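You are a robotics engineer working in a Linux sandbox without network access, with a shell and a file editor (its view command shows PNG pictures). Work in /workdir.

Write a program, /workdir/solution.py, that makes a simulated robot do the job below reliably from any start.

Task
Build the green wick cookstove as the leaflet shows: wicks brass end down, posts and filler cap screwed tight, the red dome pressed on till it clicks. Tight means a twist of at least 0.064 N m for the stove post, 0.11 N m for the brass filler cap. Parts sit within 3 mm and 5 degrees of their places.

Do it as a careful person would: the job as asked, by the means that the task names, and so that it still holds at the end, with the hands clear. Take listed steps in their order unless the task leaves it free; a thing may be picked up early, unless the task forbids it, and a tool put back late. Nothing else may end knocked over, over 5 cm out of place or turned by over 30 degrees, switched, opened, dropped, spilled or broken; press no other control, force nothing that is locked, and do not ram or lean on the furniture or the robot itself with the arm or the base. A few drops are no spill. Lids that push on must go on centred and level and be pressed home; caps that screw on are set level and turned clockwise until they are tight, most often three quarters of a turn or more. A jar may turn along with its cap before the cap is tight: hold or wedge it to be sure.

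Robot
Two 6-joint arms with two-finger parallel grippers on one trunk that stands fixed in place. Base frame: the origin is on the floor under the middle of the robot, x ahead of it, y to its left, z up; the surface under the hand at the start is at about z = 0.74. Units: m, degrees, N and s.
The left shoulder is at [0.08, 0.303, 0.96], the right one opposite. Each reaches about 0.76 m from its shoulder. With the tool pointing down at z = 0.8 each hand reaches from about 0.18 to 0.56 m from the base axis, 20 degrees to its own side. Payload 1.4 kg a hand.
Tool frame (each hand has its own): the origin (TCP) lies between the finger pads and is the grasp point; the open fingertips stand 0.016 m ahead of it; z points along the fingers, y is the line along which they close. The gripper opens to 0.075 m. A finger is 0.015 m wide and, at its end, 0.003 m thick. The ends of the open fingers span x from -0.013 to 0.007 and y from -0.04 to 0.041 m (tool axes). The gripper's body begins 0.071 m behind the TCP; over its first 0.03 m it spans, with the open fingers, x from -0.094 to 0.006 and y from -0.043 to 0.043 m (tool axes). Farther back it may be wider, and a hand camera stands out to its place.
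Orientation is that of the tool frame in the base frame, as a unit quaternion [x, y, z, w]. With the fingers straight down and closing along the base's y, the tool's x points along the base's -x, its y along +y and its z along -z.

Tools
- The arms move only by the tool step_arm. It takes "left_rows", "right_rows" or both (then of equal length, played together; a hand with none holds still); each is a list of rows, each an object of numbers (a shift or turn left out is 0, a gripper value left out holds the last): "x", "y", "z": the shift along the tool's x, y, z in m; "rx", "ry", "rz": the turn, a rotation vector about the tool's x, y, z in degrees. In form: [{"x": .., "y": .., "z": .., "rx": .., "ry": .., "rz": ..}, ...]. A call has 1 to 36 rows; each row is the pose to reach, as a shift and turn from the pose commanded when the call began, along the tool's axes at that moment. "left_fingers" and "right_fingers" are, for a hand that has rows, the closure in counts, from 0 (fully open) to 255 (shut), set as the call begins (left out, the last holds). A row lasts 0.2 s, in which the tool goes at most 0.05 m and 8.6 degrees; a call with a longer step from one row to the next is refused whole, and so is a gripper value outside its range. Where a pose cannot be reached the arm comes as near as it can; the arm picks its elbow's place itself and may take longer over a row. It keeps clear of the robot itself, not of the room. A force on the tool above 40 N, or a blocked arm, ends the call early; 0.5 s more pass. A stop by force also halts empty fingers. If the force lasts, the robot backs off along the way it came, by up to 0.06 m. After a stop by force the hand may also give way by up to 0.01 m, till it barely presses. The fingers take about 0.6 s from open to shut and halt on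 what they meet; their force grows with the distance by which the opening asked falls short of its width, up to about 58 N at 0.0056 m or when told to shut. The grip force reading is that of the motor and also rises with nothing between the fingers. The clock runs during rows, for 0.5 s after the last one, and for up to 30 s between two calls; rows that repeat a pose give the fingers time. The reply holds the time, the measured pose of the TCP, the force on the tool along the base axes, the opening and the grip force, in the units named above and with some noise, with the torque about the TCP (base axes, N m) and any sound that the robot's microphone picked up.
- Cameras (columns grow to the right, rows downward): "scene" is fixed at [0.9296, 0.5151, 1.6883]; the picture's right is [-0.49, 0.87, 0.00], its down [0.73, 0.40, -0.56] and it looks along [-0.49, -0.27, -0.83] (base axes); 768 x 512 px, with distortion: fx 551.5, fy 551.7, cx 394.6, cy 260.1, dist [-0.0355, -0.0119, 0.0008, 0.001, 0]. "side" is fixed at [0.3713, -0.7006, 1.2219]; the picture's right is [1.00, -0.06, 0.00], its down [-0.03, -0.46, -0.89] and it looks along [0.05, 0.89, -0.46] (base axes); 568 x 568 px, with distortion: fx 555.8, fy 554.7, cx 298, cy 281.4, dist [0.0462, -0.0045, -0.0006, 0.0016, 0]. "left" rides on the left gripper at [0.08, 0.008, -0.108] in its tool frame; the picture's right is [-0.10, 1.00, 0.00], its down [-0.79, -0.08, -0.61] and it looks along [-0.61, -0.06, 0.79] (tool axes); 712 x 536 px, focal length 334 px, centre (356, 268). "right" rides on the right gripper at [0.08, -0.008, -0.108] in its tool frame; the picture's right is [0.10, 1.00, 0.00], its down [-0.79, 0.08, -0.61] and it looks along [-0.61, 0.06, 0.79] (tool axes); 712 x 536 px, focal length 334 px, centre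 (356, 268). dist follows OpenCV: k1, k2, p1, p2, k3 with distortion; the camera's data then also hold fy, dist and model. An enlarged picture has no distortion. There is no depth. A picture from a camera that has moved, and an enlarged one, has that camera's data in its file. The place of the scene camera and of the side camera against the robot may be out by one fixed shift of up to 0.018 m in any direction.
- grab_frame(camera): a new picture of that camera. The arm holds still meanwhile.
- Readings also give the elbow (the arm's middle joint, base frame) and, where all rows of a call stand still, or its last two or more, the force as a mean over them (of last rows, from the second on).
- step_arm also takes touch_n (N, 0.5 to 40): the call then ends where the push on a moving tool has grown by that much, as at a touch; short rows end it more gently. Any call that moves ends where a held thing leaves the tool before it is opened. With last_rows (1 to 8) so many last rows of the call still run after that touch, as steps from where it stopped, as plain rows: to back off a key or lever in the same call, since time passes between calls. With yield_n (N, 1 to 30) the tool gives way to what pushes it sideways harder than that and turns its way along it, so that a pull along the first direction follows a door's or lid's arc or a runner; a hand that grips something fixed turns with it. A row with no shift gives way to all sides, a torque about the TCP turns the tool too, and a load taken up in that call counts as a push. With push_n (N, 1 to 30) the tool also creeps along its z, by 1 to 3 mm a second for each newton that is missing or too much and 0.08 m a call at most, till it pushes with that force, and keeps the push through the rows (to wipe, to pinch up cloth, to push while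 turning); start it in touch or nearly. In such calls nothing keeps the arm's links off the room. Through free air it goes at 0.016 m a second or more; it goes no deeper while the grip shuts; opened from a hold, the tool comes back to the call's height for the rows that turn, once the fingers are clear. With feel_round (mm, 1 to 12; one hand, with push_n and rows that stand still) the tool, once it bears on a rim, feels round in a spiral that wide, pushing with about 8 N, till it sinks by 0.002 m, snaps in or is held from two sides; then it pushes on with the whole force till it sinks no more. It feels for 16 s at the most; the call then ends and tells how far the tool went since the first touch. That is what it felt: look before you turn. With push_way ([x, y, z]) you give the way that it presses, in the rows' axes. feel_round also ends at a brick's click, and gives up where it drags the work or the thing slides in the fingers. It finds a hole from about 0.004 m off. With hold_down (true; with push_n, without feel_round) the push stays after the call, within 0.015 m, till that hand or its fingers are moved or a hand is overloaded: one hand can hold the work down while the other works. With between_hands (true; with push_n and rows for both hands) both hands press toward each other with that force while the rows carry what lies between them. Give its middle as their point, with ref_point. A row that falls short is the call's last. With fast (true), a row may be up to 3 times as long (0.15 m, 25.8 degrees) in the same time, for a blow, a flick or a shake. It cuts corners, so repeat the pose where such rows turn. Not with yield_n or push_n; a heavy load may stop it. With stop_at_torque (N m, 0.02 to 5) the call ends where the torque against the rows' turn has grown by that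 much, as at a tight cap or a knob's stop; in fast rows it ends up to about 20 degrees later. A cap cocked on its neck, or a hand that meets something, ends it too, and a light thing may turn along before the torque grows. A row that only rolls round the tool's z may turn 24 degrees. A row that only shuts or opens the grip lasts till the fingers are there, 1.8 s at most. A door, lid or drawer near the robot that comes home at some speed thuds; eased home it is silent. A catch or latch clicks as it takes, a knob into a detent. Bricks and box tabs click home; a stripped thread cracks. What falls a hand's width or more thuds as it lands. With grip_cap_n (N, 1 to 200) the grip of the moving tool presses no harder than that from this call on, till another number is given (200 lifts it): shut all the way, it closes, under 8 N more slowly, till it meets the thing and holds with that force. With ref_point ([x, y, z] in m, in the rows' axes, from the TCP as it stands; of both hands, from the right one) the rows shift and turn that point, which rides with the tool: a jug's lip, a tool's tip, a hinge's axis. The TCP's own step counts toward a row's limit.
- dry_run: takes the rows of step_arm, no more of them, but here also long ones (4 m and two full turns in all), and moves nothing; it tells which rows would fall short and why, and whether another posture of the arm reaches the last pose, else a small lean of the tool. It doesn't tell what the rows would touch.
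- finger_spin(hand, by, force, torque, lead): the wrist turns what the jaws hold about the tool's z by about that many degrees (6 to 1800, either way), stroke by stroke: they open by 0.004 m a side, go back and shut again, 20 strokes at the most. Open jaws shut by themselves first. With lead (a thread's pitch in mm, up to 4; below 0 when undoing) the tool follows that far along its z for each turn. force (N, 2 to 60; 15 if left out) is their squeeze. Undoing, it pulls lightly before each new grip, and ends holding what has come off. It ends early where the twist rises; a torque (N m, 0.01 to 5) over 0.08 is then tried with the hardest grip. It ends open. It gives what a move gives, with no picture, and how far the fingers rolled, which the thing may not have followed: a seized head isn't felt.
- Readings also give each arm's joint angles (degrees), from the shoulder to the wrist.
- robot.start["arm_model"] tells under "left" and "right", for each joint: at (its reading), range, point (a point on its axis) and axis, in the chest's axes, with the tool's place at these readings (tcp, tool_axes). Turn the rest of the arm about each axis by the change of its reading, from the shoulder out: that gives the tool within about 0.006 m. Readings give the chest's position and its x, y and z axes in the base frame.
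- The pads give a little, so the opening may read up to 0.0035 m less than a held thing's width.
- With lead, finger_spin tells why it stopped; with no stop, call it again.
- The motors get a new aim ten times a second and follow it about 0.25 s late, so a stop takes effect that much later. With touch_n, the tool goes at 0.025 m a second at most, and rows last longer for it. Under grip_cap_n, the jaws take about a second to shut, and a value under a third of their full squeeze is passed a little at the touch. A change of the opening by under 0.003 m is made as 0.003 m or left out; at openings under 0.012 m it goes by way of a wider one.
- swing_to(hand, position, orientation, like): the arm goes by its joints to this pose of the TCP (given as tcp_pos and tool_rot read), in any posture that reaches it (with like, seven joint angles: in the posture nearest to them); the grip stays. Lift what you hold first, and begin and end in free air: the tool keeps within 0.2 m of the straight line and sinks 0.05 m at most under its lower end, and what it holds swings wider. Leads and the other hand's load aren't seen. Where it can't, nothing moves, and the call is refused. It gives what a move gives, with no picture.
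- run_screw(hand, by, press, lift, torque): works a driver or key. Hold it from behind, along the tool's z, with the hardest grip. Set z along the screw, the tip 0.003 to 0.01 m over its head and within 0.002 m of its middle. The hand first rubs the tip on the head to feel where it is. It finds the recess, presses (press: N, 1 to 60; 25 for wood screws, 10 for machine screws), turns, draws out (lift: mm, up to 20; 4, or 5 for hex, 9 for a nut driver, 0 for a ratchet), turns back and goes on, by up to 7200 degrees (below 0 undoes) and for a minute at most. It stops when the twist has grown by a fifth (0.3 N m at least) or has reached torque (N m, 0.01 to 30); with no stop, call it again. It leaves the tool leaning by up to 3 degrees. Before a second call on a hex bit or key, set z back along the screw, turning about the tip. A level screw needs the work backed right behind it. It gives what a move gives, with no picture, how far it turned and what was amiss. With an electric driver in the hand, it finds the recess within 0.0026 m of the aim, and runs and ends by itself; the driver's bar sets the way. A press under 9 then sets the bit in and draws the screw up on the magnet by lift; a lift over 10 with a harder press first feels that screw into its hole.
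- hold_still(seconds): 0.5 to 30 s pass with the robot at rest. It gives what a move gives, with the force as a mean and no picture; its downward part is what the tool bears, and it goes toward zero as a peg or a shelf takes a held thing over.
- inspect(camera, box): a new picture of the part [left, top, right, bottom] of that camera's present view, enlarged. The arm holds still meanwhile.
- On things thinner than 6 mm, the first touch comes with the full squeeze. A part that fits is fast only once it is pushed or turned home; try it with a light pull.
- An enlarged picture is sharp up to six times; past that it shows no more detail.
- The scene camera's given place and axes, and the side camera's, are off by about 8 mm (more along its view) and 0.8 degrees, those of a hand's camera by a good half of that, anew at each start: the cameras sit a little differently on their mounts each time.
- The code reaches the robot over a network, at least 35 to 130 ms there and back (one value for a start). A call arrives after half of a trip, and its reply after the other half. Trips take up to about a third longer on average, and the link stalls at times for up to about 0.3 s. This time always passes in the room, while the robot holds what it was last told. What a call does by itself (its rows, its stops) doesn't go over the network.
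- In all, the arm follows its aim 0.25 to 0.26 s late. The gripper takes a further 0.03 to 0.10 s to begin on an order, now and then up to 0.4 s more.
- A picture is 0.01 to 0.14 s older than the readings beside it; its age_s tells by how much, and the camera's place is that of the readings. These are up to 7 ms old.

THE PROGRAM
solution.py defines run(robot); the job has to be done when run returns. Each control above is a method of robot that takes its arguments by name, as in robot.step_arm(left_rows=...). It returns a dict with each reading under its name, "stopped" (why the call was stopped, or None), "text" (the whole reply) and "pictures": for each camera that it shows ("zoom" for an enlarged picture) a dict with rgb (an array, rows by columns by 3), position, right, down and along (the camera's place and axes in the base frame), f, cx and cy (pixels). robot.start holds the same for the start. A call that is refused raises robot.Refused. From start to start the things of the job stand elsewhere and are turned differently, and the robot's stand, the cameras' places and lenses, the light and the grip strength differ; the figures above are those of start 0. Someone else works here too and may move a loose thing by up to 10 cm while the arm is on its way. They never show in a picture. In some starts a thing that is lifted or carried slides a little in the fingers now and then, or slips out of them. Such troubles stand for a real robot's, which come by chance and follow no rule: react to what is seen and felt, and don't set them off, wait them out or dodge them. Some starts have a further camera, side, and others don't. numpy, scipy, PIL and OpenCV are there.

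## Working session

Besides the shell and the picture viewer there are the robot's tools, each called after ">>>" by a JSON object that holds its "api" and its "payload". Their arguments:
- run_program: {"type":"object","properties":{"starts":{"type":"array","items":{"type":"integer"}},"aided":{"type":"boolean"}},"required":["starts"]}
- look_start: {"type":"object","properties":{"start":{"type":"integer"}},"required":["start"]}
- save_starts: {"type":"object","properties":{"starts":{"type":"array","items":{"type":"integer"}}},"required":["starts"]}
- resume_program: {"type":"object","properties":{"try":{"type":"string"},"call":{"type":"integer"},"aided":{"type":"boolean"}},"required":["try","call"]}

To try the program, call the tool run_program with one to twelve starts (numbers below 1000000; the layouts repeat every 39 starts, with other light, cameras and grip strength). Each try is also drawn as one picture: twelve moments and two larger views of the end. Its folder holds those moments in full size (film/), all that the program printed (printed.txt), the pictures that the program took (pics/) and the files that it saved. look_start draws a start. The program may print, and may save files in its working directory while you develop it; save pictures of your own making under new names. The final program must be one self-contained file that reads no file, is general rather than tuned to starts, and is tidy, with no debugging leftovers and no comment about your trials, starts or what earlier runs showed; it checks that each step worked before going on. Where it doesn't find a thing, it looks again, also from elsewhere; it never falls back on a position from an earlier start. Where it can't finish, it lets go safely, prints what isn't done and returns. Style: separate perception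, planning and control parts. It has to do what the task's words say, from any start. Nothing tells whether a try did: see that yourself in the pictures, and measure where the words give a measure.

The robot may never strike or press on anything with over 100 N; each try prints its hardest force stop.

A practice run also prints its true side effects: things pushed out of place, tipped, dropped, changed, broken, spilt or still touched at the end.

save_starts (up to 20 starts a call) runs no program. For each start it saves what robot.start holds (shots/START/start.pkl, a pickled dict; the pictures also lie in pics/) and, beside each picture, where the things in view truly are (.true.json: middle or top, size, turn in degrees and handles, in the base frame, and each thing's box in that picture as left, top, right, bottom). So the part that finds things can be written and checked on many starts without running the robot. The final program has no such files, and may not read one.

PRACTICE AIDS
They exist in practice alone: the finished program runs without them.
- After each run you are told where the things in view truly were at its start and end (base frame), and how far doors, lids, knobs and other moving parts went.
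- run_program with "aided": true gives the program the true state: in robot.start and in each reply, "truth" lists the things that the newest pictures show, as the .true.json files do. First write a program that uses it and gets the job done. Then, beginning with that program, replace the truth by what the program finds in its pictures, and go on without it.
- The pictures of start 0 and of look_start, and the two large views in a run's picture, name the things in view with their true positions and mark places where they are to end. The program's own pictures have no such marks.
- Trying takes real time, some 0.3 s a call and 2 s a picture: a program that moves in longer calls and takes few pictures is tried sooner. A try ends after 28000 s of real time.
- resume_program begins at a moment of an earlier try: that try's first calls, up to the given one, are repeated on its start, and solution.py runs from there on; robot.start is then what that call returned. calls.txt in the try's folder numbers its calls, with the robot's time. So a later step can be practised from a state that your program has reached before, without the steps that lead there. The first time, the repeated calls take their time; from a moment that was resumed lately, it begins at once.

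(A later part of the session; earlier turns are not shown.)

```bash
cd /workdir && cat src/kin.py src/parts.py src/belief.py
```

```text
import numpy as np
from scipy.spatial.transform import Rotation

UP = np.array([0.0, 0.0, 1.0])
CAMERA, CAMERA_PITCH = np.array([0.0798, 0.0, -0.1077]), 37.73


def unit(v):
    v = np.asarray(v, float)
    return v / np.linalg.norm(v)


def rot(vector):
    """Rotation matrix of a rotation vector in radians."""
    x, y, z = vector
    angle = np.sqrt(x * x + y * y + z * z)
    k = np.array([[0.0, -z, y], [z, 0.0, -x], [-y, x, 0.0]])
    if angle < 1e-9:
        return np.eye(3) + k
    return np.eye(3) + np.sin(angle) / angle * k + (1 - np.cos(angle)) / angle ** 2 * (k @ k)


def rotvec(matrix):
    return Rotation.from_matrix(matrix).as_rotvec()


def rot_z(degrees):
    return rot([0, 0, np.radians(degrees)])


def pose(position=(0, 0, 0), axes=None):
    t = np.eye(4)
    t[:3, 3] = position
    if axes is not None:
        t[:3, :3] = axes
    return t


def inv(t):
    return pose(-t[:3, :3].T @ t[:3, 3], t[:3, :3].T)


def apply(t, points):
    return np.asarray(points, float) @ t[:3, :3].T + t[:3, 3]


def blend(a, b, share):
    return pose(a[:3, 3] + share * (b[:3, 3] - a[:3, 3]), a[:3, :3] @ rot(share * rotvec(a[:3, :3].T @ b[:3, :3])))


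def raised(t, height):
    return pose(height * UP) @ t


def bearing(vector):
    return np.degrees(np.arctan2(vector[1], vector[0]))


def wrap(degrees):
    return (degrees + 180.0) % 360.0 - 180.0


def tool_axes(heading, lean):
    """Jaws level, fingers leaning from straight down toward the compass heading (degrees)."""
    s, c = np.sin(np.radians(lean)), np.cos(np.radians(lean))
    return rot_z(heading) @ np.array([[-c, 0, s], [0, 1, 0], [-s, 0, -c]])


class Kinematics:
    """One arm. Angles in degrees: swing, shoulder, elbow, wrist pitch, wrist yaw, roll."""
    UPPER, FORE, FORE_SIDE, WRIST, HAND, CRANK, SHOULDER = 0.264, 0.245, 0.06, 0.074, 0.1663, 0.044, 0.02
    LOW = np.array([-148.0, -88.0, 2.0, -88.0, -88.0, -118.0])
    HIGH = np.array([148.0, 118.0, 175.0, 88.0, 88.0, 118.0])

    def __init__(self, side):
        self.sign = 1.0 if side == 'left' else -1.0
        self.base = np.array([0.06, 0.3 * self.sign, 0.96])

    def camera_mount(self):
        axes = rot_z(5.59 * self.sign) @ rot([0, -np.radians(CAMERA_PITCH), 0]) @ rot_z(90)
        return pose(CAMERA + (0, 0.0078 * self.sign, 0), axes)

    def from_readings(self, a):
        return np.array([-self.sign * a[0], a[1], a[3], a[4], self.sign * (a[5] - 90.0), self.sign * a[6]])

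    def frames(self, q):
        """Points and axes of the six joints, and the tool's pose."""
        q = np.radians(q)
        r = rot([0, 0, q[0]])
        points, axes = [self.base], [UP]
        p = self.base + r @ [self.SHOULDER, 0, 0]
        for angle, link in ((q[1], (0, 0, self.UPPER)), (q[2], (-self.FORE_SIDE, 0, self.FORE)), (q[3], (0, 0, self.WRIST))):
            points.append(p)
            axes.append(r[:, 1])
            r = r @ rot([0, angle, 0])
            p = p + r @ link
        points.append(p)
        axes.append(-r[:, 0])
        r = r @ rot([-q[4], 0, 0])
        points.append(p)
        axes.append(-r[:, 2])
        r = r @ rot([0, 0, -q[5]])
        return np.array(points), np.array(axes), pose(p + r @ [self.CRANK, 0, self.HAND], r)

    def forward(self, q):
        return self.frames(q)[2]

    def inverse(self, t):
        """Joint angles for a tool pose, and the slack left in the arm's stretch (m, below 0: out of reach)."""
        r = t[:3, :3]
        w = t[:3, 3] - r @ [self.CRANK, 0, self.HAND] - self.base
        swing = np.arctan2(w[1], w[0])
        r = rot([0, 0, -swing]) @ r
        yaw = np.arcsin(np.clip(r[1, 2], -1, 1))
        pitch = np.arctan2(r[0, 2], r[2, 2]) % (2 * np.pi)
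        rest = (rot([0, pitch, 0]) @ rot([-yaw, 0, 0])).T @ r
        roll = -np.arctan2(rest[1, 0], rest[0, 0])
        out = np.hypot(w[0], w[1]) - self.SHOULDER - self.WRIST * np.sin(pitch)
        high = w[2] - self.WRIST * np.cos(pitch)
        fore, span = np.hypot(self.FORE, self.FORE_SIDE), np.hypot(out, high)
        bend = np.arccos(np.clip((span ** 2 - self.UPPER ** 2 - fore ** 2) / (2 * self.UPPER * fore), -1, 1))
        shoulder = np.arctan2(out, high) - np.arctan2(fore * np.sin(bend), self.UPPER + fore * np.cos(bend))
        elbow = bend + np.arctan2(self.FORE_SIDE, self.FORE)
        return np.degrees([swing, shoulder, elbow, pitch - shoulder - elbow, yaw, roll]), self.UPPER + fore - span
from shapes import *
from functools import cached_property, lru_cache

TABLE = 0.74
TUBES = [polar(36.76, 22.5 + 45 * k) for k in range(8)]
STUDS = [polar(87.9, a) for a in (-30, 90, 210)]
FINS = (30, 150, 270)
PEG, NECK = polar(92.5, 30), polar(92.5, -90)
WICK_HOLES = [(36.0 * x, 40.0 * y) for y in (-0.5, 0.5) for x in (-1.5, -0.5, 0.5, 1.5)]
POST_HOLES = [(46.0 * x, 0.0) for x in (-1, 0, 1)]


def bulk(radius, low, high, at=(0, 0), bore=-1e3, half=(0, 0), turn=0.0):
    """An upright room-taker in mm: a rounded box, a rod or a tube."""
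    return np.r_[np.array([at[0], at[1], half[0], half[1], bore, radius, low, high]) * MM, np.radians(turn)]


class Model:
    """How a thing looks and what room it takes. Its origin is the middle of its foot."""

    def __init__(self, name, body, bulks, details=()):
        self.name, self.body, self.details, self.bulks = name, body, list(details), np.array(bulks)
        self.solids = self.body + self.details
        self.height = self.bulks[:, 7].max()
        self.radius = np.max(np.hypot(*self.bulks[:, :2].T) + np.hypot(*self.bulks[:, 2:4].T) + self.bulks[:, 5])
        self.middle = UP * self.height / 2


def tank_model():
    body = [Lathe([(0, 0, 0), (112.1, 0, -0.3), (114.1, 6.8, -0.5), (114.1, 9.4, -0.5), (112.2, 9.5, 0), (112.2, 47.6, -1),
                   (108.6, 54.7, -1), (99.4, 56.3, -1), (0, 56.3, 0)], GREEN),
            Lathe([(0, 91.4, 0), (64, 91.4, 1), (64, 100.9, 1), (60.7, 100.9, 1), (60.7, 95, 0.5), (25.8, 95, 0.3),
                   (25.8, 98.7, 0.3), (21.8, 104, 1), (0, 104, 0)]),
            Lathe([(0, 56, 0), (42, 56, 0), (42, 91.4, 0), (0, 91.4, 0)], sides=0)]
    details = [Lathe([(0, 55.3, 0), (5.85, 55.3, 1), (5.85, 63.3, -1), (4.85, 64.3, -1), (0, 64.3, 0)], WHITE, PEG),
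               Lathe([(0, 55.3, 0), (10.2, 55.3, 0.5), (10.2, 66.5, -1), (9.5, 67.2, -1), (0, 67.2, 0)], BRASS, NECK),
               Spot(8.2, 67.2, (-1, 0, 1), NECK),
               Hull([rot_z(135) @ [r, *(polar(13.4, a) + (0, 74.6))] for r in (121, 130.8) for a in range(0, 360, 30)], DARK, 0.7)]
    for at in TUBES:
        details += [Lathe([(0, 95, 0), (5.96, 95, 0.7), (5.96, 100.9, 1), (0, 100.9, 0)], BRASS, at), Spot(3.9, 100.9, DARK, at)]
    details += [Lathe([(0, 55.3, 0), (2.45, 55.3, 1), (2.45, 66, -1), (1.45, 67, -1), (0, 67, 0)], WHITE, at) for at in STUDS]
    bulks = [bulk(113, 0, 56), bulk(43, 56, 95), bulk(64, 91, 101), bulk(24, 95, 104), bulk(6, 56, 64.5, PEG), bulk(10.2, 56, 67.2, NECK),
             bulk(3, 71, 78, polar(85, 135), half=(40, 0), turn=135), bulk(5, 61, 88, polar(126, 135), half=(0, 9), turn=135)]
    return Model('tank', body, bulks + [bulk(2.5, 56, 67, at) for at in STUDS], details)


def block_model(name, width, height, holes, bore):
    return Model(name, [box((-75, 75), (-width / 2, width / 2), (0, height), crease=1.0)] + [Spot(bore, height, ANY, at, 0.5) for at in holes],
                 [bulk(0, 0, height, half=(75, width / 2))])


def tube_model(name, radius, height, step=ANY):
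    bore = radius - 0.5
    return Model(name, [Lathe([(bore, 0, 1), (radius, 0, 1), (radius, height, 1), (bore, height, 1), (bore, 0, 1)], step)],
                 [bulk(radius + 0.4, 0, height, bore=bore - 0.4)])


def ring_model():
    body = [Lathe([(67.9, 0, 0.5), (105, 0, 0.5), (105, 2.7, 1), (67.9, 2.7, 1), (67.9, 0, 0.5)], DARK)]
    fin = [(71, 2.7), (102.5, 2.7), (102.5, 19.5), (98.4, 24.3), (40.3, 24.3), (40.3, 12.2)]
    details = [Lathe([(4.6, 0, 0), (8, 0, 0), (8, 2.7, 0), (4.6, 2.7, -1), (4.6, 0, 0)], DARK, at, 0, False) for at in STUDS]
    details += [Hull([rot_z(a) @ [r, y, z] for r, z in fin for y in (-2.3, 2.3)], DARK) for a in FINS]
    return Model('pot ring', body, [bulk(105, 0, 2.7, bore=68)] + [bulk(2.3, 3, 24.3, polar(71.4, a), half=(29, 0), turn=a) for a in FINS], details)


TANK = tank_model()
RING = ring_model()
WICK_BLOCK = block_model('wick block', 84, 35.8, WICK_HOLES, 4.45)
POST_BLOCK = block_model('post block', 62, 35, POST_HOLES, 7.8)
WICK = Model('wick', [Lathe([(0, 0, 0), (2.6, 0, -1), (3.66, 2, -1), (3.66, 39.7, 0.5), (0, 39.7, 0)], BRASS),
                      Lathe([(0, 39.7, 0), (3.9, 39.7, 0), (3.9, 67.7, -1), (3.07, 70, 1), (0, 70, 0)], WHITE)], [bulk(4, 0, 70)])
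POST = Model('post', [Lathe([(0, 0, 0), (7, 0, 1), (7, 142, 1), (0, 142, 0)], DARK),
                      Lathe([(0, 142, 0), (3.5, 142, 0.5), (3.5, 151.5, -1), (1.5, 156, 1), (0, 156, 0)])], [bulk(7, 0, 142), bulk(3.5, 142, 156)])
INNER = tube_model('inner sleeve', 28.7, 65)
OUTER = tube_model('outer sleeve', 46.2, 80)
SHIELD = tube_model('heat shield', 59.4, 95, GREEN)
SPREADER = Model('flame spreader', [Lathe([(0, 8, 0), (31, 8, 1), (31, 10.5, 1), (7, 10.5, 0.4), (7, 26, 0.7), (5, 28, 0.7), (0, 28, 0)])],
                 [bulk(31, 0, 10.5), bulk(7, 10.5, 28)])
CAP = Model('filler cap', [Lathe([(0, 0, 0), (14.1, 0, 1), (14.1, 14.2, -1), (13.3, 15.6, -1), (0, 15.6, 0)], BRASS)], [bulk(14.1, 0, 15.6)])
DOME = Model('red dome', [Lathe([(0, 0, 0), (10.5, 0, 1), (10.5, 16, 0.7), (6, 21.1, 0.7), (0, 21.1, 0)], RED)], [bulk(10.5, 0, 21.1)])
STOCK = {WICK_BLOCK: (WICK, WICK_HOLES), POST_BLOCK: (POST, POST_HOLES)}
HOLE_FLOOR = 8.0


def stock_solids(model):
    """The parts that stand in a full block."""
    part, holes = STOCK.get(model, (None, ()))
    return [solid.shifted((*at, HOLE_FLOOR)) for at in holes for solid in part.solids]


@lru_cache(maxsize=None)
def hand_solids(width):
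    """Generous bodies of the gripper's parts, in the tool's axes, for an opening in whole mm."""
    solids = [box((-94, 6), (-50, 50), (-101, -66))]
    knee = [(8, -1, -13), (8, 8, -13), (-28, -1, -13), (-28, 5, -13)]
    for corners in ([(8, -1, 18), (8, 3, 18), (-7, -1, 18), (-7, 3, 18)], [(8, -1, -66), (8, 34, -66), (-80, -1, -66), (-80, 20, -66)]):
        solids += [Hull([(x, side * (y + width / 2), z) for x, y, z in corners + knee]) for side in (1, -1)]
    return solids


def finger_outlines(width):
    lines = [([(7, 1.38, 15), (7, 6.56, -13.3), (7, 15.6, -35)], (0, 1, 0)),
             ([(6, 0, 16), (-5.25, 0, 16), (-15.3, 0, 6), (-35.7, 0, -25)], (0, -1, 0)),
             ([(7, 0.2, 13.2), (7, 2, 13.2)], (0, 0, 1))]
    return [Wire([(x, side * (y + width / MM / 2), z) for x, y, z in corners], np.multiply(out, (1, side, 1)), DARK)
            for corners, out in lines for side in (1, -1)]
from vision import *
from scipy.linalg import block_diag


class Frame:
    """A pose that rides on a parent frame, or stands in the base frame."""

    def __init__(self, local, parent=None):
        self.local, self.parent, self.slot = local, parent, None

    @property
    def pose(self):
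        return self.local if self.parent is None else self.parent.pose @ self.local

    def twists(self, size):
        """How the frame moves in the base frame with each of the unknowns."""
        twists = np.zeros((6, size)) if self.parent is None else self.parent.twists(size)
        twists[:, self.slot] += carry(self.pose)
        return twists

    def correct(self, step):
        self.local = nudge(self.local, step)


class Thing(Frame):
    def __init__(self, model, local, parent=None):
        super().__init__(local, parent)
        self.model = model


class Tool:
    """An arm's tool frame. The joints read wrong by a lasting error and by one that changes as they turn (degrees)."""
    LASTING = np.array([0.6, 0.6, 0.6, 2.5, 2.5, 2.5])
    PASSING = np.array([0.1, 0.17, 0.2, 0.3, 0.22, 0.22])
    MEMORY = np.array([0.5, 25.0, 30.0, 30.0, 10.0, 10.0])

    def __init__(self, kin, q):
        self.kin, self.q, self.lasting, self.passing, self.slot = kin, q, np.zeros(6), np.zeros(6), None

    @property
    def error(self):
        return self.lasting + self.passing

    @property
    def pose(self):
        return self.kin.forward(self.q + self.error)

    def twists(self, size):
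        points, axes, _ = self.kin.frames(self.q + self.error)
        twists = np.zeros((6, size))
        twists[:, self.slot] = np.tile(np.radians(np.c_[np.cross(points, axes), axes].T), 2)
        return twists

    def correct(self, step):
        self.lasting, self.passing = self.lasting + step[:6], self.passing + step[6:]


class Belief:
    """A Kalman filter over the arms' errors, the cameras' mounts and the poses of all things, standing or held."""

    def __init__(self):
        self.frames, self.covariance = [], np.zeros((0, 0))

    def enrol(self, frame, covariance):
        size = len(self.covariance)
        frame.slot = slice(size, size + len(covariance))
        self.frames.append(frame)
        self.covariance = block_diag(self.covariance, covariance)
        return frame

    def rates(self, frame, against):
        """How the frame's pose against another frame (None: the base) changes with the unknowns, in its own axes."""
        size = len(self.covariance)
        return carry(inv(frame.pose)) @ (frame.twists(size) - (0 if against is None else against.twists(size)))

    def relative(self, frame, against):
        """The frame's pose in the axes of another, and its covariance."""
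        rates = self.rates(frame, against)
        return inv(against.pose) @ frame.pose, rates @ self.covariance @ rates.T

    def sight(self, camera, frame, fit, floor):
        """Takes in a picture's fit, trusting it no further than the covariance floor."""
        temper = np.linalg.inv(np.eye(6) + fit.information @ floor)
        information, pull = temper @ fit.information, temper @ fit.pull
        total = np.zeros(len(self.covariance))
        for _ in range(3):
            rates = self.rates(frame, camera)
            miss = offset(fit.pose, inv(camera.pose) @ frame.pose) - rates @ total
            gain = self.covariance @ rates.T @ np.linalg.inv(np.eye(6) + information @ rates @ self.covariance @ rates.T)
            step = gain @ (pull - information @ miss) - total
            total += step
            for f in self.frames:
                f.correct(step[f.slot])
        self.covariance -= gain @ information @ rates @ self.covariance
        self.covariance = (self.covariance + self.covariance.T) / 2

    def moved(self, tool, q):
        """The arm's joints have turned to these readings."""
        kept = np.exp(-np.abs(q - tool.q) / tool.MEMORY)
        slot = slice(tool.slot.start + 6, tool.slot.stop)
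        self.covariance[slot] *= kept[:, None]
        self.covariance[:, slot] *= kept
        self.covariance[slot, slot] += np.diag(tool.PASSING ** 2 * (1 - kept ** 2))
        tool.q, tool.passing = q, tool.passing * kept

    def loosen(self, frame, covariance):
        """The frame may have moved by that much."""
        self.covariance[frame.slot, frame.slot] += covariance

    def attach(self, frame, parent):
        """The frame stays where it is and rides on that parent from now on."""
        rates = self.rates(frame, parent)
        self.covariance[frame.slot] = rates @ self.covariance
        self.covariance[:, frame.slot] = self.covariance @ rates.T
        frame.local, frame.parent = frame.pose if parent is None else inv(parent.pose) @ frame.pose, parent

    def reset(self, frame, local, parent, covariance):
        """Forgets all that was known of the frame."""
        self.covariance[frame.slot] = 0
        self.covariance[:, frame.slot] = 0
        self.loosen(frame, covariance)
        frame.local, frame.parent = local, parent
```

```bash
cd /workdir && cat src/devrec.py src/exp0.py src/exp8.py src/exp14.py src/exp15.py src/exp16.py build.py
```

```text
import pickle as _pickle, time as _time, traceback as _tb
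np.set_printoptions(precision=2, suppress=True, linewidth=220)
U = np.r_[[1e3] * 3, [57.3] * 3]
REC = None
_DEV = open('dev.txt', 'w')


def dev(*a):
    print(*a, file=_DEV, flush=True)


class Recorder:
    """Development only: logs every call."""
    def __init__(self, robot):
        global REC
        REC = self
        self._r = robot
        self.start = robot.start
        self.Refused = robot.Refused
        self.log = []
        self.n = 0
        self.truth = robot.start.get('truth', [])

    def __getattr__(self, name):
        if name.startswith('_'): raise AttributeError(name)
        f = getattr(self._r, name)
        def call(**kw):
            r = f(**kw)
            self.n += 1
            self.truth = r.get('truth', self.truth)
            self.log.append((name, kw, {k: v for k, v in r.items() if k != 'pictures'},
                             {c: {k: v for k, v in p.items() if k != 'rgb'} for c, p in r.get('pictures', {}).items()}))
            return r
        return call

    def note(self, tag, data):
        self.log.append(('note', tag, data, None))

    def save(self):
        with open('log.pkl', 'wb') as f:
            _pickle.dump(self.log, f)


def extra(A):
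    return [l for l in A.text.split('\n') if not l.startswith(('left_', 'right_', 'chest', 'clock', 'left joints', 'right joints'))]


def debug(tag, *a):
    n = '[%d %.0f]' % (REC.n, _time.process_time()) if REC else ''
    if tag == 'observe':
        thing, view, fit = a
        t = inv(view.camera) @ thing.pose
        dev(n, 'obs', thing.model.name, 'f%.0f' % view.picture.f, 'score %.2f n%d' % (fit.score, fit.count), offset(t, fit.pose) * U)
        if REC: REC.note('observe', dict(n=REC.n, name=thing.model.name, expect=t, fit=fit.pose, score=fit.score, camera=view.camera, screens=[s[1] for s in view.screens]))
    elif tag == 'fingers':
        dev(n, 'fingers %.2f' % a[2].score, a[2].pose[:3, 3] * 1e3)
    elif tag == 'search':
        dev(n, 'search', a[0].name, ' | '.join('%.2f %.2f (%.0f %.0f)' % (o[0], r[1], *r[2][:2, 3] * 1e3) for o, r in zip(a[1], a[2])))
    elif tag == 'travel':
        if a[2] is None:
            dev(n, 'NO ROUTE', a[0].side, a[0].pose[:3, 3], a[1][:3, 3])
            if REC: checkpoint('noroute', (a[3], a[0], a[1]), 'nr_')
    elif tag == 'arm':
        A, t = a[1], a[2] if len(a) > 2 else None
        dev(n, a[0], 'w%.1f' % (A.width * 1e3), 'F', A.force, 'T', A.torque, '' if t is None else np.r_[A.pose[:3, 3] - t[:3, 3], rotvec(A.pose[:3, :3] @ t[:3, :3].T)] * U, A.stopped or '', extra(A) or '')
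    else:
        dev(n, tag, *a)


def checkpoint(name, state, stem='ck_'):
    """Development only: saves the program's state, to resume from this call."""
    class P(_pickle.Pickler):
        def persistent_id(self, o):
            if o is REC: return 'robot'
            if isinstance(o, Model): return 'model:' + o.name
            if isinstance(o, Grip): return 'grip:' + next(m.name for m, g in GRIPS.items() if g is o)
            if isinstance(o, type) and globals().get(o.__name__) is o and o.__module__ == Cell.__module__: return 'class:' + o.__name__
    with open(stem + '%d.pkl' % REC.n, 'wb') as f: P(f).dump((REC.n, state))
    dev('CHECKPOINT', name, REC.n)


def restore(path):
    models = {m.name: m for m in globals().values() if isinstance(m, Model)}
    class Un(_pickle.Unpickler):
        def persistent_load(self, k):
            return REC if k == 'robot' else models[k[6:]] if k[:6] == 'model:' else GRIPS[models[k[5:]]] if k[:5] == 'grip:' else globals()[k[6:]]
    n, state = Un(open(path, 'rb')).load()
    if REC: REC.n = n
    return state
def seat_at(at, z):
    return pose(np.r_[at, z] * MM)


def rel(F, arm, seat, tag):
    dev(tag, 'miss', np.r_[(arm.load.pose[:3, 3] - (F.tank.pose @ seat)[:3, 3]), F.miss(arm.load, seat)[3:5]] * U[:5], 'F', arm.force, 'T', arm.torque,
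          'lead', arm.kin.inverse(arm.command)[0] - arm.tool.q, 'w%.1f' % (arm.width * 1e3), arm.stopped or '', extra(arm) or '')



def truth(*keys):
    return [(t['name'], t['centre'], t['yaw'], t['tilt']) for t in REC.truth if any(k in t['name'] for k in keys)]


def run(robot):
    robot = Recorder(robot)
    try:
        test(robot)
    except Exception:
        _tb.print_exc(file=__import__('sys').stdout)
    finally:
        robot.save()


def put(F, part, seat, marks=(), keep=False):
    arm = F.pick(part, seat)
    turn = F.line_up(arm, seat, marks)
    d = GRIPS[part.model].depth * 1e3
    rel(F, arm, seat, 'start')
    for h in [d - 5] * int(d > 10) + [4] * int(d > 20) + [-1, -5]:
        arm.go(F.over(arm, seat, turn, h * MM), pace=0.004); rel(F, arm, seat, '%.0f' % h)
        if F.miss(part, seat)[2] > (h + 5) * MM: break
    if not keep:
        F.let_go(arm, seat)
        checkpoint(part.model.name, F)
    return arm, turn
def test(robot):
    F = restore('/workdir/runs/013_start0/ck_184.pkl'); cell = F.cell
    seat = seat_at(NECK, 58.5); part = cell.named[CAP]; grip = GRIPS[CAP]; opening = 0.036
    place = F.tank.pose @ seat
    opts = []
    for arm in cell.arms:
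        for lean in range(16, 50, 4):
            hold = grip.holds(lean)[0]
            a, b = F.reach(arm, [part]).stroke(place, hold, opening)
            opts.append((a - b, lean, arm.side, arm, hold, a, b))
    dev([(o[2][0], o[1], round(o[0])) for o in opts])
    _, lean, _, arm, hold, a, b = max(opts, key=lambda o: o[0] - o[1] / 2)
    cell.park(cell.partner(arm))
    at = lambda t: turned(F.tank.pose @ seat, t) @ hold
    cell.travel(arm, raised(at((a + b) / 2), 0.03), opening=opening)
    F.look(arm, [F.tank, part])
    arm.go(at((a + b) / 2), pace=0.008)
    total = 0; now = (a + b) / 2; hits = 0
    for k in range(20):
        arm.go(*[at(x) for x in np.linspace(now, a, 10)])
        arm.settle(at(a), within=0.8 * MM, tries=3)
        arm.grip(0, 25, 5)
        q = arm.pose
        arm.follow([arm.loaded(at(x), place[:3, 3], -2 * UP) for x in np.linspace(a, b, 12)], swing=5, stop_at_torque=0.15)
        d = -np.degrees(rotvec(arm.pose[:3, :3] @ q[:3, :3].T)[2]); now = a - d; total += d
        debug('arm', 'turned %.0f total %.0f' % (d, total), arm, at(now))
        hits += bool(arm.stopped)
        arm.follow([arm.as_read(arm.pose)], opening=opening, rest=2)
        if hits > 1: break
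    arm.go(raised(at(now), 0.04), pace=0.01)
    F.look(arm, [F.tank, part]); dev(F.miss(part, seat) * U)
    checkpoint('cap', F)
def outline(thing):
    return carry_balls(thing.pose, skin(thing.model))[:, :3]


def sink(F, arm, seat, turn, aim, heights):
    for h in heights:
        target = F.over(arm, seat, turn, h * MM)
        arm.creep(aim, target); aim = target
        rel(F, arm, seat, 'h%.1f' % h)
        if F.miss(arm.load, seat)[2] > (h + 2.5) * MM: break
    return aim


def sight(F, arm, seat, marks, wide, loose):
    part, partner = arm.load, F.cell.partner(arm)
    about = carry(inv(part.local)); F.belief.loosen(part, about @ loose @ about.T)
    mouth = (F.tank.pose @ seat)[:3, 3] + GRIPS[part.model].depth * UP
    for eye in (arm, partner):
        F.look(eye, [part, F.tank, *marks], np.r_[outline(part), outline(F.tank) if wide else mouth + 0.04 * np.r_[np.eye(3), -np.eye(3)]])


def bring(F, part, seat, marks=()):
    arm = F.pick(part, seat)
    grip = GRIPS[part.model]; d = grip.depth / MM; partner = F.cell.partner(arm)
    place = F.tank.pose @ seat
    cost, t = F.reach(arm, [part]).at(place, inv(part.local), grip, grip.rise)
    turn = bearing((inv(place) @ t @ part.local)[:3, 0])
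    if not F.cell.travel(arm, F.over(arm, seat, turn, grip.rise)): raise Trouble('no way')
    F.cell.face(partner, place[:3, 3] + (grip.depth + 0.02) * UP, 0.32, lean=35)
    sight(F, arm, seat, marks, True, HELD)
    checkpoint('over', (F, arm, seat, turn))
    aim = arm.pose
    for h in [x for x in (grip.rise / MM - 6, 85, 60, 35) if x > d + 15] + [d + 12, d + 7]:
        target = F.over(arm, seat, turn, h * MM); arm.creep(aim, target); aim = target; rel(F, arm, seat, 'h%.1f' % h)
    sight(F, arm, seat, marks, False, HELD / 9)
    aim = sink(F, arm, seat, turn, F.over(arm, seat, turn, (d + 7) * MM), [d + 4.5, d + 2.5, d + 1, d - 2, d - 5, d - 8, -3])
    sight(F, arm, seat, marks, False, HELD / 9)
    rel(F, arm, seat, 'seen'); dev(truth(part.model.name))
    checkpoint('on', (F, arm, seat, turn))
    return arm, turn


def test(robot):
    F = restore('/workdir/runs/018_start0/ck_617.pkl'); cell = F.cell
    R = cell.arms[1]
    posts = sorted(cell.named[POST], key=lambda w: np.linalg.norm(w.pose[:2, 3] - R.kin.base[:2]))
    seats = sorted([seat_at(at, 56.3) for at in STUDS], key=lambda s: np.linalg.norm((F.tank.pose @ s)[:2, 3] - R.kin.base[:2]))
    bring(F, posts[0], seats[0])
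def test(robot):
    F, arm, seat, turn = restore('/workdir/runs/020_start0/ck_647.pkl'); cell = F.cell; part = arm.load
    mouth = (F.tank.pose @ seat)[:3, 3] + 0.01 * UP
    cube = mouth + 0.012 * np.r_[np.eye(3), -np.eye(3)]
    for eye in cell.arms: F.eyes.view(eye, cube)
    cell.park(cell.partner(arm))
    place = raised(F.tank.pose @ seat, 0.0105); hold = inv(part.local)
    a, b = F.reach(arm, [part]).stroke(place, hold, 0.028)
    dev('stroke', turn, a, b)
    at = lambda t: turned(place, t) @ hold
    now = turn
    for k in range(4):
        q = arm.pose
        arm.follow([arm.loaded(at(x), mouth, -3 * UP) for x in np.linspace(now, b, 12)], swing=4, stop_at_torque=0.1)
        d = -np.degrees(rotvec(arm.pose[:3, :3] @ q[:3, :3].T)[2]); now -= d
        rel(F, arm, seat, 'turned %.0f' % d)
        F.look(arm, [part, F.tank]); dev(truth('stove post')[-1:])
        rel(F, arm, seat, 'seen')
        break
    checkpoint('turned', (F, arm, seat, now))
    cell.face(cell.partner(arm), mouth + 0.02 * UP, 0.32, lean=35)
    for eye in cell.arms: F.eyes.view(eye, cube)
def test(robot):
    F, arm, seat, now = restore('/workdir/runs/021_start0/ck_652.pkl'); cell = F.cell; part = arm.load
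    hold = inv(part.local); place = F.tank.pose @ seat; foot = place[:3, 3]
    aim = arm.pose
    for h in (1, -2, -4):
        target = F.over(arm, seat, now, h * MM); arm.creep(aim, target); aim = target; rel(F, arm, seat, 'h%.1f' % h)
        if F.miss(part, seat)[2] > (h + 2.5) * MM: break
    F.look(arm, [part, F.tank]); rel(F, arm, seat, 'seen'); dev(truth('stove post')[-1:])
    h = F.miss(part, seat)[2]
    a, b = F.reach(arm, [part]).stroke(place, hold, 0.028)
    cell.park(cell.partner(arm))
    at = lambda t: raised(turned(place, t) @ hold, h)
    total = hits = 0
    for k in range(24):
        arm.follow([arm.as_read(arm.pose)], opening=0.028, rest=2)
        arm.go(*[at(x) for x in np.linspace(now, a, 10)])
        arm.settle(at(a), within=0.8 * MM, tries=3)
        arm.grip(0, 20, 5)
        q = arm.pose
        arm.follow([arm.loaded(at(x), foot, -2 * UP) for x in np.linspace(a, b, 12)], swing=5, stop_at_torque=0.09)
        d = -np.degrees(rotvec(arm.pose[:3, :3] @ q[:3, :3].T)[2]); now = a - d; total += d
        debug('arm', 'turned %.0f total %.0f' % (d, total), arm, at(now))
        hits += bool(arm.stopped)
        if k % 2 == 0 or arm.stopped: F.eyes.view(arm); dev(truth('stove post')[-1:])
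        if hits > 1: break
    checkpoint('tight', (F, arm, seat, now))
    for force in (10, 20, 30, 58):
        arm.follow([arm.as_read(arm.pose)], opening=0.028, rest=2)
        arm.go(*[at(x) for x in np.linspace(now, a - 30, 10)]); now = a - 30
        arm.settle(at(now), within=0.8 * MM, tries=3)
        arm.grip(0, force, 6)
        for k in range(3):
            arm.go(at(now - 4), at(now - 8), swing=3); now -= 8
            debug('arm', 'force %d' % force, arm, at(now))
        F.eyes.view(arm); dev(truth('stove post')[-1:], truth('tank'))
import sys,re,os
CORE=[n for n in 'head kin shapes parts vision belief finding room planning arm eyes work fitter job'.split() if os.path.exists(f'src/{n}.py')]
def build(extra=(),core=CORE):
    imports=[]; body=[]; head=''
    for n in list(core)+list(extra):
        s=open(f'src/{n}.py').read()
        if n=='head': head=s; continue
        keep=[]
        for l in s.split('\n'):
            if re.match(r'from \w+ import \*',l): continue
            if re.match(r'(import |from \S+ import )',l):
                if l not in imports: imports.append(l)
                continue
            keep.append(l)
        body.append('\n'.join(keep).strip('\n'))
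    imports.sort(key=lambda l:(l.startswith('from'),l))
    return head+'\n'.join(imports)+'\n\n\n'+'\n\n\n'.join(body)+'\n'
if __name__=='__main__':
    open('solution.py','w').write(build(sys.argv[1:])); os.system('python -m py_compile solution.py && wc -l solution.py')
```

```bash
cd /workdir && cat src/vision.py src/finding.py
```

```text
from shapes import *
import cv2
from scipy.linalg import block_diag


class Picture:
    """A picture without distortion, and the camera's place as the robot gave it."""

    def __init__(self, data):
        rgb = np.asarray(data['rgb'])
        self.f, self.centre = data['f'], np.array([data['cx'], data['cy']], float)
        if 'dist' in data:
            k = np.array([[self.f, 0, data['cx'] - 0.5], [0, data.get('fy', self.f), data['cy'] - 0.5], [0, 0, 1]])
            square = k.copy()
            square[1, 1] = self.f
            rgb = cv2.undistort(rgb, k, np.array(data['dist'], float), None, square)
        self.rgb = rgb
        self.size = np.array(rgb.shape[1::-1])
        self.smooth = cv2.GaussianBlur(rgb.astype(np.float32), (0, 0), 0.6)
        u, _, v = np.linalg.svd(np.array([data['right'], data['down'], data['along']]).T)
        self.given = pose(data['position'], u @ v)

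    def pixels(self, points):
        """Where points, given in the camera's axes, show."""
        return points[..., :2] / np.maximum(points[..., 2:], 1e-3) * self.f + self.centre

    def rays(self, pixels):
        xy = (np.asarray(pixels, float) - self.centre) / self.f
        return np.concatenate([xy, np.ones(xy.shape[:-1] + (1,))], axis=-1)

    def inside(self, pixels, margin=3):
        return np.all((pixels > margin) & (pixels < self.size - margin), axis=-1)

    def sample(self, pixels, image=None):
        image = self.smooth if image is None else image
        flat = (pixels - 0.5).astype(np.float32).reshape(-1, 2)
        padded = np.concatenate([flat, np.zeros((-len(flat) % 512 + 512, 2), np.float32)]).reshape(-1, 512, 2)
        values = cv2.remap(image, padded, None, cv2.INTER_LINEAR, borderMode=cv2.BORDER_REPLICATE)
        return values.reshape((-1,) + image.shape[2:])[:len(flat)].reshape(pixels.shape[:-1] + image.shape[2:])

    def normals(self, edges):
        """The edges' normals in the picture, pointing out of the thing."""
        at = self.pixels(edges.point)
        along, out = (self.pixels(edges.point + 1e-4 * v) - at for v in (edges.along, edges.out))
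        normal = along[:, ::-1] * [1, -1] / (np.linalg.norm(along, axis=1)[:, None] + 1e-12)
        return normal * np.where(np.sum(normal * out, axis=1) < 0, -1, 1)[:, None]

    def contrast(self, edges, reach):
        """How strongly the picture steps at each whole pixel along each edge's normal."""
        at, normal = self.pixels(edges.point), self.normals(edges)
        spots = at[:, None] + np.arange(-reach - 2, reach + 3)[None, :, None] * normal[:, None]
        along = (normal[:, ::-1] * [1, -1])[:, None]
        colour = sum(self.sample(spots + k * along) for k in (-1.2, 0, 1.2)) / 3
        inward = (colour[:, :-2] - colour[:, 2:]) / 2
        grey = inward.mean(axis=2, keepdims=True)
        size = np.sqrt(np.sum(grey ** 2 + 4 * (inward - grey) ** 2, axis=2) / 3)
        wrong_way = np.sum(inward * edges.step[:, None], axis=2) < 0
        return size * np.where(wrong_way, 0.25, 1.0) * self.inside(spots[:, 1:-1], 2)


def visible_edges(picture, solids, t, others=(), gap=6.0):
    """The edges of a thing at pose t (camera's axes) that nothing hides, in the camera's axes."""
    eye = inv(t)[:3, 3]
    edges = Edges.join(e for s in solids for e in s.edges(eye, gap * np.linalg.norm(eye) / picture.f)).moved(t)
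    edges = edges[(edges.point[:, 2] > 0.02) & picture.inside(picture.pixels(edges.point))]
    return edges[~hidden_by([(solids, t)] + list(others), np.zeros(3), edges.point)]


def nudge(t, step):
    """The pose shifted and turned along its own axes."""
    return t @ pose(step[:3], rot(step[3:]))


def offset(a, b):
    """The step that nudges pose a to pose b."""
    d = inv(a) @ b
    return np.r_[d[:3, 3], rotvec(d[:3, :3])]


def spread(shift, turn):
    """Covariance of a pose from standard deviations in mm and degrees."""
    return np.diag(np.r_[np.broadcast_to(shift, 3) * MM, np.radians(np.broadcast_to(turn, 3))] ** 2)


def carry(t):
    """Matrix that turns a step of the frame t into the same step of the frame that t is given in."""
    r, (x, y, z) = t[:3, :3], t[:3, 3]
    return np.block([[r, np.array([[0, -z, y], [z, 0, -x], [-y, x, 0]]) @ r], [np.zeros((3, 3)), r]])


def edge_rates(picture, edges, normal, t):
    """How many pixels each edge point moves along its normal for each unit of a step of the pose t."""
    p = edges.point
    push = np.c_[normal, -np.sum(normal * p[:, :2], axis=1) / p[:, 2]] * (picture.f / p[:, 2:])
    return np.c_[push @ t[:3, :3], np.cross(p - t[:3, 3], push) @ t[:3, :3]]


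def edge_candidates(picture, edges, reach, count=4):
    """The offsets of the strongest steps along each normal, and how much each is to be believed."""
    c = picture.contrast(edges, reach)
    before, mid, after = c[:, :-2], c[:, 1:-1], c[:, 2:]
    peak = np.where((mid >= before) & (mid > after) & (mid > 1.5), mid, 0)
    best = np.argsort(-peak, axis=1)[:, :count]
    place = np.arange(-reach, reach + 1) + 0.5 * (before - after) / np.minimum(before - 2 * mid + after, -1e-6)
    strength = np.take_along_axis(peak, best, 1)
    return np.where(strength > 0, np.take_along_axis(place, best, 1), 0), strength ** 2 / (strength ** 2 + 5.0 ** 2)


class Fit:
    """A thing's pose in the camera's axes, what the picture alone tells of it, and how well the edges agree (0 to 1)."""

    def __init__(self, t, information=np.zeros((6, 6)), pull=np.zeros(6), score=0.0, count=0):
        self.pose, self.information, self.pull, self.score, self.count = t, information, pull, score, count


def refine(picture, solids, start, covariance, others=(), blur=(4.0, 2.5, 1.5, 1.0, 0.7), prior=None):
    """Pulls a model's edges onto the picture's, trusting ever nearer edges only. All outlines may show a little too wide."""
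    t, prior = start, start if prior is None else prior
    facet = 0.15 * MM * picture.f / np.linalg.norm(start[:3, 3])
    belief = block_diag(np.linalg.inv(covariance), (0.2 + facet / 3) ** -2)
    for width in np.hypot(blur, 0.6 * facet):
        edges = visible_edges(picture, solids, t, others)
        if len(edges) < 8:
            return Fit(start)
        place, trust = edge_candidates(picture, edges, int(np.ceil(2.5 * width)) + 1)
        rates = np.c_[edge_rates(picture, edges, picture.normals(edges), t), np.ones(len(edges))]
        share = edges.weight / (0.8 * width) ** 2 * min(1.0, 120.0 / len(edges))
        step, away = np.zeros(7), np.r_[offset(prior, t), 0]
        for _ in range(6):
            miss = place - (rates @ step)[:, None]
            near = trust * np.exp(-0.5 * (miss / width) ** 2)
            weight = near / (near.sum(axis=1, keepdims=True) + 0.15) * share[:, None]
            normal = rates.T @ (rates * weight.sum(axis=1)[:, None])
            step = np.linalg.solve(normal + belief, rates.T @ np.sum(weight * place, axis=1) - belief @ away)
        t = nudge(t, step[:6])
    score = np.average((trust * np.exp(-0.5 * miss ** 2 / (1.2 ** 2 + facet ** 2))).max(axis=1), weights=edges.weight)
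    information = normal[:6, :6] - np.outer(normal[6, :6], normal[6, :6]) / (normal[6, 6] + belief[6, 6])
    return Fit(t, information, (belief @ (away + step))[:6], score, len(edges))


def step_size(picture, spots, normal, step, stride, image=None):
    """How clearly (0 to 1) the picture steps across these spots."""
    inward = picture.sample(spots - stride * normal, image) - picture.sample(spots + stride * normal, image)
    grey = inward.mean(axis=-1, keepdims=True)
    size = np.sqrt(np.sum(grey ** 2 + 4 * (inward - grey) ** 2, axis=-1) / 3)
    size *= np.where(np.sum(inward * step, axis=-1) < 0, 0.2, 1.0) * picture.inside(spots)
    return size / (size + 15)


def slide(picture, edges, t, reach, keep=2):
    """The poses, swung about the camera by up to reach pixels, at which the model's edges lie best on the picture's."""
    edges = edges[::len(edges) // 250 + 1]
    stride = max(1.5, reach / 24)
    grid = np.arange(-reach, reach + 0.1, stride)
    shifts = np.stack(np.meshgrid(grid, grid), axis=-1)
    at = picture.pixels(edges.point)
    soft = cv2.GaussianBlur(picture.smooth, (0, 0), 0.7 * stride)
    total = (step_size(picture, at + shifts[:, :, None], picture.normals(edges), edges.step, stride, soft) @ edges.weight).astype(np.float32)
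    peaks = np.argwhere(total == cv2.dilate(total, np.ones((5, 5))))
    peaks = peaks[np.argsort(-total[tuple(peaks.T)])[:keep]]
    middle = at.mean(axis=0)
    return [pose(axes=rot(np.cross(unit(picture.rays(middle)), unit(picture.rays(middle + shifts[tuple(p)]))))) @ t for p in peaks]


def match(picture, solids, t, covariance, others=()):
    """The best fit of a model that is expected at pose t, give or take the covariance."""
    edges = visible_edges(picture, solids, t, others)
    if len(edges) < 8:
        return Fit(t)
    rates = edge_rates(picture, edges, picture.normals(edges), t)
    doubt = np.percentile(np.sqrt(np.sum(rates @ covariance * rates, axis=1)), 80)
    starts = [t] if doubt < 1.5 else slide(picture, edges, t, min(3 * doubt + 3, 140))
    widest = np.clip(doubt / 2, 2.5, 9.0)
    blur = np.geomspace(widest, 0.7, int(np.log(widest / 0.7) / 0.42) + 1)
    return max((refine(picture, solids, start, 2 * covariance, others, blur, t) for start in starts), key=lambda fit: fit.score)


def best_turns(picture, details, t, turns, others=()):
    """The turns of a thing about its axis, best first, by how well its details lie on the picture's edges."""
    def clarity(turn):
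        edges = visible_edges(picture, details, t @ pose(axes=rot_z(turn)), others, gap=3.0)
        return np.sum(edges.weight * (step_size(picture, picture.pixels(edges.point), picture.normals(edges), edges.step, 1.8) - 0.3))
    return sorted(turns, key=clarity, reverse=True)
from belief import *
from parts import *

CELL = 2 * MM


def ramp(value, low, high):
    return np.clip((value - low) / (high - low), 0, 1)


def circle(radius, count=48):
    """Points round a circle (mm), each with the direction of its normal (degrees)."""
    return [(*polar(radius, a), a) for a in np.arange(count) * 360 / count]


def rectangle(length, width):
    return ([(x, side * width / 2, 90) for x in np.linspace(-0.45, 0.45, 14) * length for side in (-1, 1)]
            + [(side * length / 2, y, 0) for y in np.linspace(-0.4, 0.4, 8) * width for side in (-1, 1)])


# Colours go by brightness, redness and blueness against the table's, all as logarithms.
COLOURS = {'green': lambda l, r, b: ramp(-r, 0.2, 0.4),
           'red': lambda l, r, b: ramp(r, 0.35, 0.6) * ramp(b, -0.1, 0.05),
           'brass': lambda l, r, b: ramp(-b, 0.1, 0.4) * ramp(r, -0.25, -0.1),
           'wood': lambda l, r, b: ramp(r, 0.07, 0.17) * ramp(-b, -0.1, 0.0),
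           'black': lambda l, r, b: ramp(b - l, 0.3, 0.8) * ramp(r, -0.4, -0.25),
           'steel': lambda l, r, b: ramp(b, 0.03, 0.15) * ramp(r, -0.35, -0.22) * ramp(l, -0.8, -0.5),
           'dull': lambda l, r, b: ramp(-l, 0.0, 0.35) * ramp(r, -0.3, -0.15) * ramp(-b, -0.25, -0.15),
           'table': lambda l, r, b: ramp(-np.hypot(r, b), -0.16, -0.08) * ramp(-abs(l), -0.7, -0.4)}


class Mark:
    """What gives a thing away from above: a level outline at some height (mm), its colour inside and the table round it."""

    def __init__(self, height, outline, colour, inside, around, turns=(0,)):
        self.height, self.colour, self.turns = height * MM, colour, turns
        self.outline, self.inside, self.around = (np.array(points, float) for points in (outline, inside, around))


MARKS = {TANK: Mark(52, circle(111), 'green', circle(100), circle(135)),
         SHIELD: Mark(95, circle(59.4), 'green', circle(55), circle(72)),
         OUTER: Mark(80, circle(46.2), 'dull', circle(41), circle(58)),
         INNER: Mark(65, circle(28.7), 'dull', circle(24), circle(40)),
         SPREADER: Mark(9.5, circle(31), 'steel', circle(23), circle(40)),
         CAP: Mark(13, circle(14.1, 24), 'brass', circle(10, 12), circle(26, 24)),
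         DOME: Mark(13, circle(10.5, 24), 'red', circle(5, 8), circle(24, 24)),
         RING: Mark(3, circle(105) + circle(68, 32), 'black', circle(75) + circle(97), circle(118) + circle(40)),
         WICK_BLOCK: Mark(35.8, rectangle(150, 84), 'wood', rectangle(134, 68), rectangle(180, 114), range(0, 180, 4)),
         POST_BLOCK: Mark(35, rectangle(150, 62), 'wood', rectangle(134, 46), rectangle(180, 92), range(0, 180, 4))}


class View:
    """A picture with the camera's pose in the base frame and the bodies, in the camera's axes, that ride in front of it."""

    def __init__(self, picture, camera, screens=(), frame=None):
        self.picture, self.camera, self.screens, self.frame = picture, camera, list(screens), frame
        self.mask = np.ones(picture.rgb.shape[:2], np.float32)
        for solids, t in self.screens:
            for corners in (apply(t, s.corners) for s in solids):
                cv2.fillConvexPoly(self.mask, cv2.convexHull(np.clip(picture.pixels(corners), -3e4, 3e4).astype(np.int32)), 0.0)

    def look_down(self, xs, ys, height):
        """The picture laid onto a level plane, and where it shows that plane."""
        x, y = np.meshgrid(xs, ys)
        points = apply(inv(self.camera), np.stack([x, y, np.full_like(x, TABLE + height)], axis=-1))
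        pixels = self.picture.pixels(points)
        seen = self.picture.inside(pixels) * (points[..., 2] > 0.03) * self.picture.sample(pixels, self.mask)
        return self.picture.sample(pixels), seen.astype(np.float32)

    @cached_property
    def table_colour(self):
        image, seen = self.look_down(np.arange(0.3, 0.85, 0.005), np.arange(-0.45, 0.7, 0.005), 0)
        logs = np.log(image[seen > 0.5] + 8)
        hue = np.c_[logs[:, 0] - logs[:, 1], logs[:, 2] - logs[:, 1]]
        weight = (hue[:, 0] > -0.05) * (hue[:, 0] < 0.35) * (hue[:, 1] < -0.12) * ramp(logs[:, 1], 4.0, 4.5) + 1e-6
        middle = np.array([0.12, -0.3])
        for width in (0.15, 0.08, 0.05, 0.04):
            near = weight * np.exp(-0.5 * np.sum((hue - middle) ** 2, axis=1) / width ** 2) + 1e-12
            middle = near @ hue / near.sum()
        return near @ logs / near.sum()

    def colour(self, name, rgb):
        logs = np.log(rgb + 8) - self.table_colour
        return COLOURS[name](logs.mean(axis=-1), logs[..., 0] - logs[..., 1], logs[..., 2] - logs[..., 1]).astype(np.float32)


def propose(view, mark, low, high, keep=5):
    """The likeliest places (likeness, pose) of a thing standing on the table between the corners low and high."""
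    pad = int(np.abs(mark.around[:, :2]).max() * 1.45 * MM / CELL)
    xs, ys = (np.arange(a - pad * CELL, b + pad * CELL, CELL) for a, b in zip(low, high))
    image, seen = view.look_down(xs, ys, mark.height)
    logs = np.log(image + 12)
    slope_x, slope_y = (cv2.Sobel(logs, cv2.CV_32F, *order, scale=1 / 8) for order in ((1, 0), (0, 1)))
    steps = []
    for a in np.radians(np.arange(0, 180, 15)):
        across, along = (np.linalg.norm(u * slope_x + v * slope_y, axis=2) for u, v in ((np.cos(a), np.sin(a)), (-np.sin(a), np.cos(a))))
        size = np.maximum(across - along, 0).astype(np.float32)
        steps.append(cv2.dilate(size / (size + 0.06) * seen, np.ones((3, 3))) + 0.25 * (1 - seen))
    inside, around = (view.colour(name, image) * seen + 0.3 * (1 - seen) for name in (mark.colour, 'table'))

    def gather(points, turn, layer):
        cells = np.round(points[:, :2] @ rot_z(turn)[:2, :2].T * MM / CELL).astype(int) + pad
        return sum(layer(normal + turn)[j:j + len(ys) - 2 * pad, i:i + len(xs) - 2 * pad] for (i, j), normal in zip(cells, points[:, 2])) / len(points)

    best, best_turn = 0, 0
    for turn in mark.turns:
        likeness = (gather(mark.outline, turn, lambda a: steps[round(a / 15) % 12]) * (0.15 + gather(mark.inside, turn, lambda a: inside))
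                    * (0.15 + np.minimum(gather(mark.around, turn, lambda a: around), 0.55)))
        best, best_turn = np.maximum(best, likeness), np.where(likeness > best, turn, best_turn)
    peaks = np.argwhere(best == cv2.dilate(best, np.ones((13, 13))))
    peaks = peaks[np.argsort(-best[tuple(peaks.T)])[:keep]]
    return [(best[j, i], pose([xs[i + pad], ys[j + pad], TABLE], rot_z(best_turn[j, i]))) for j, i in peaks]
```

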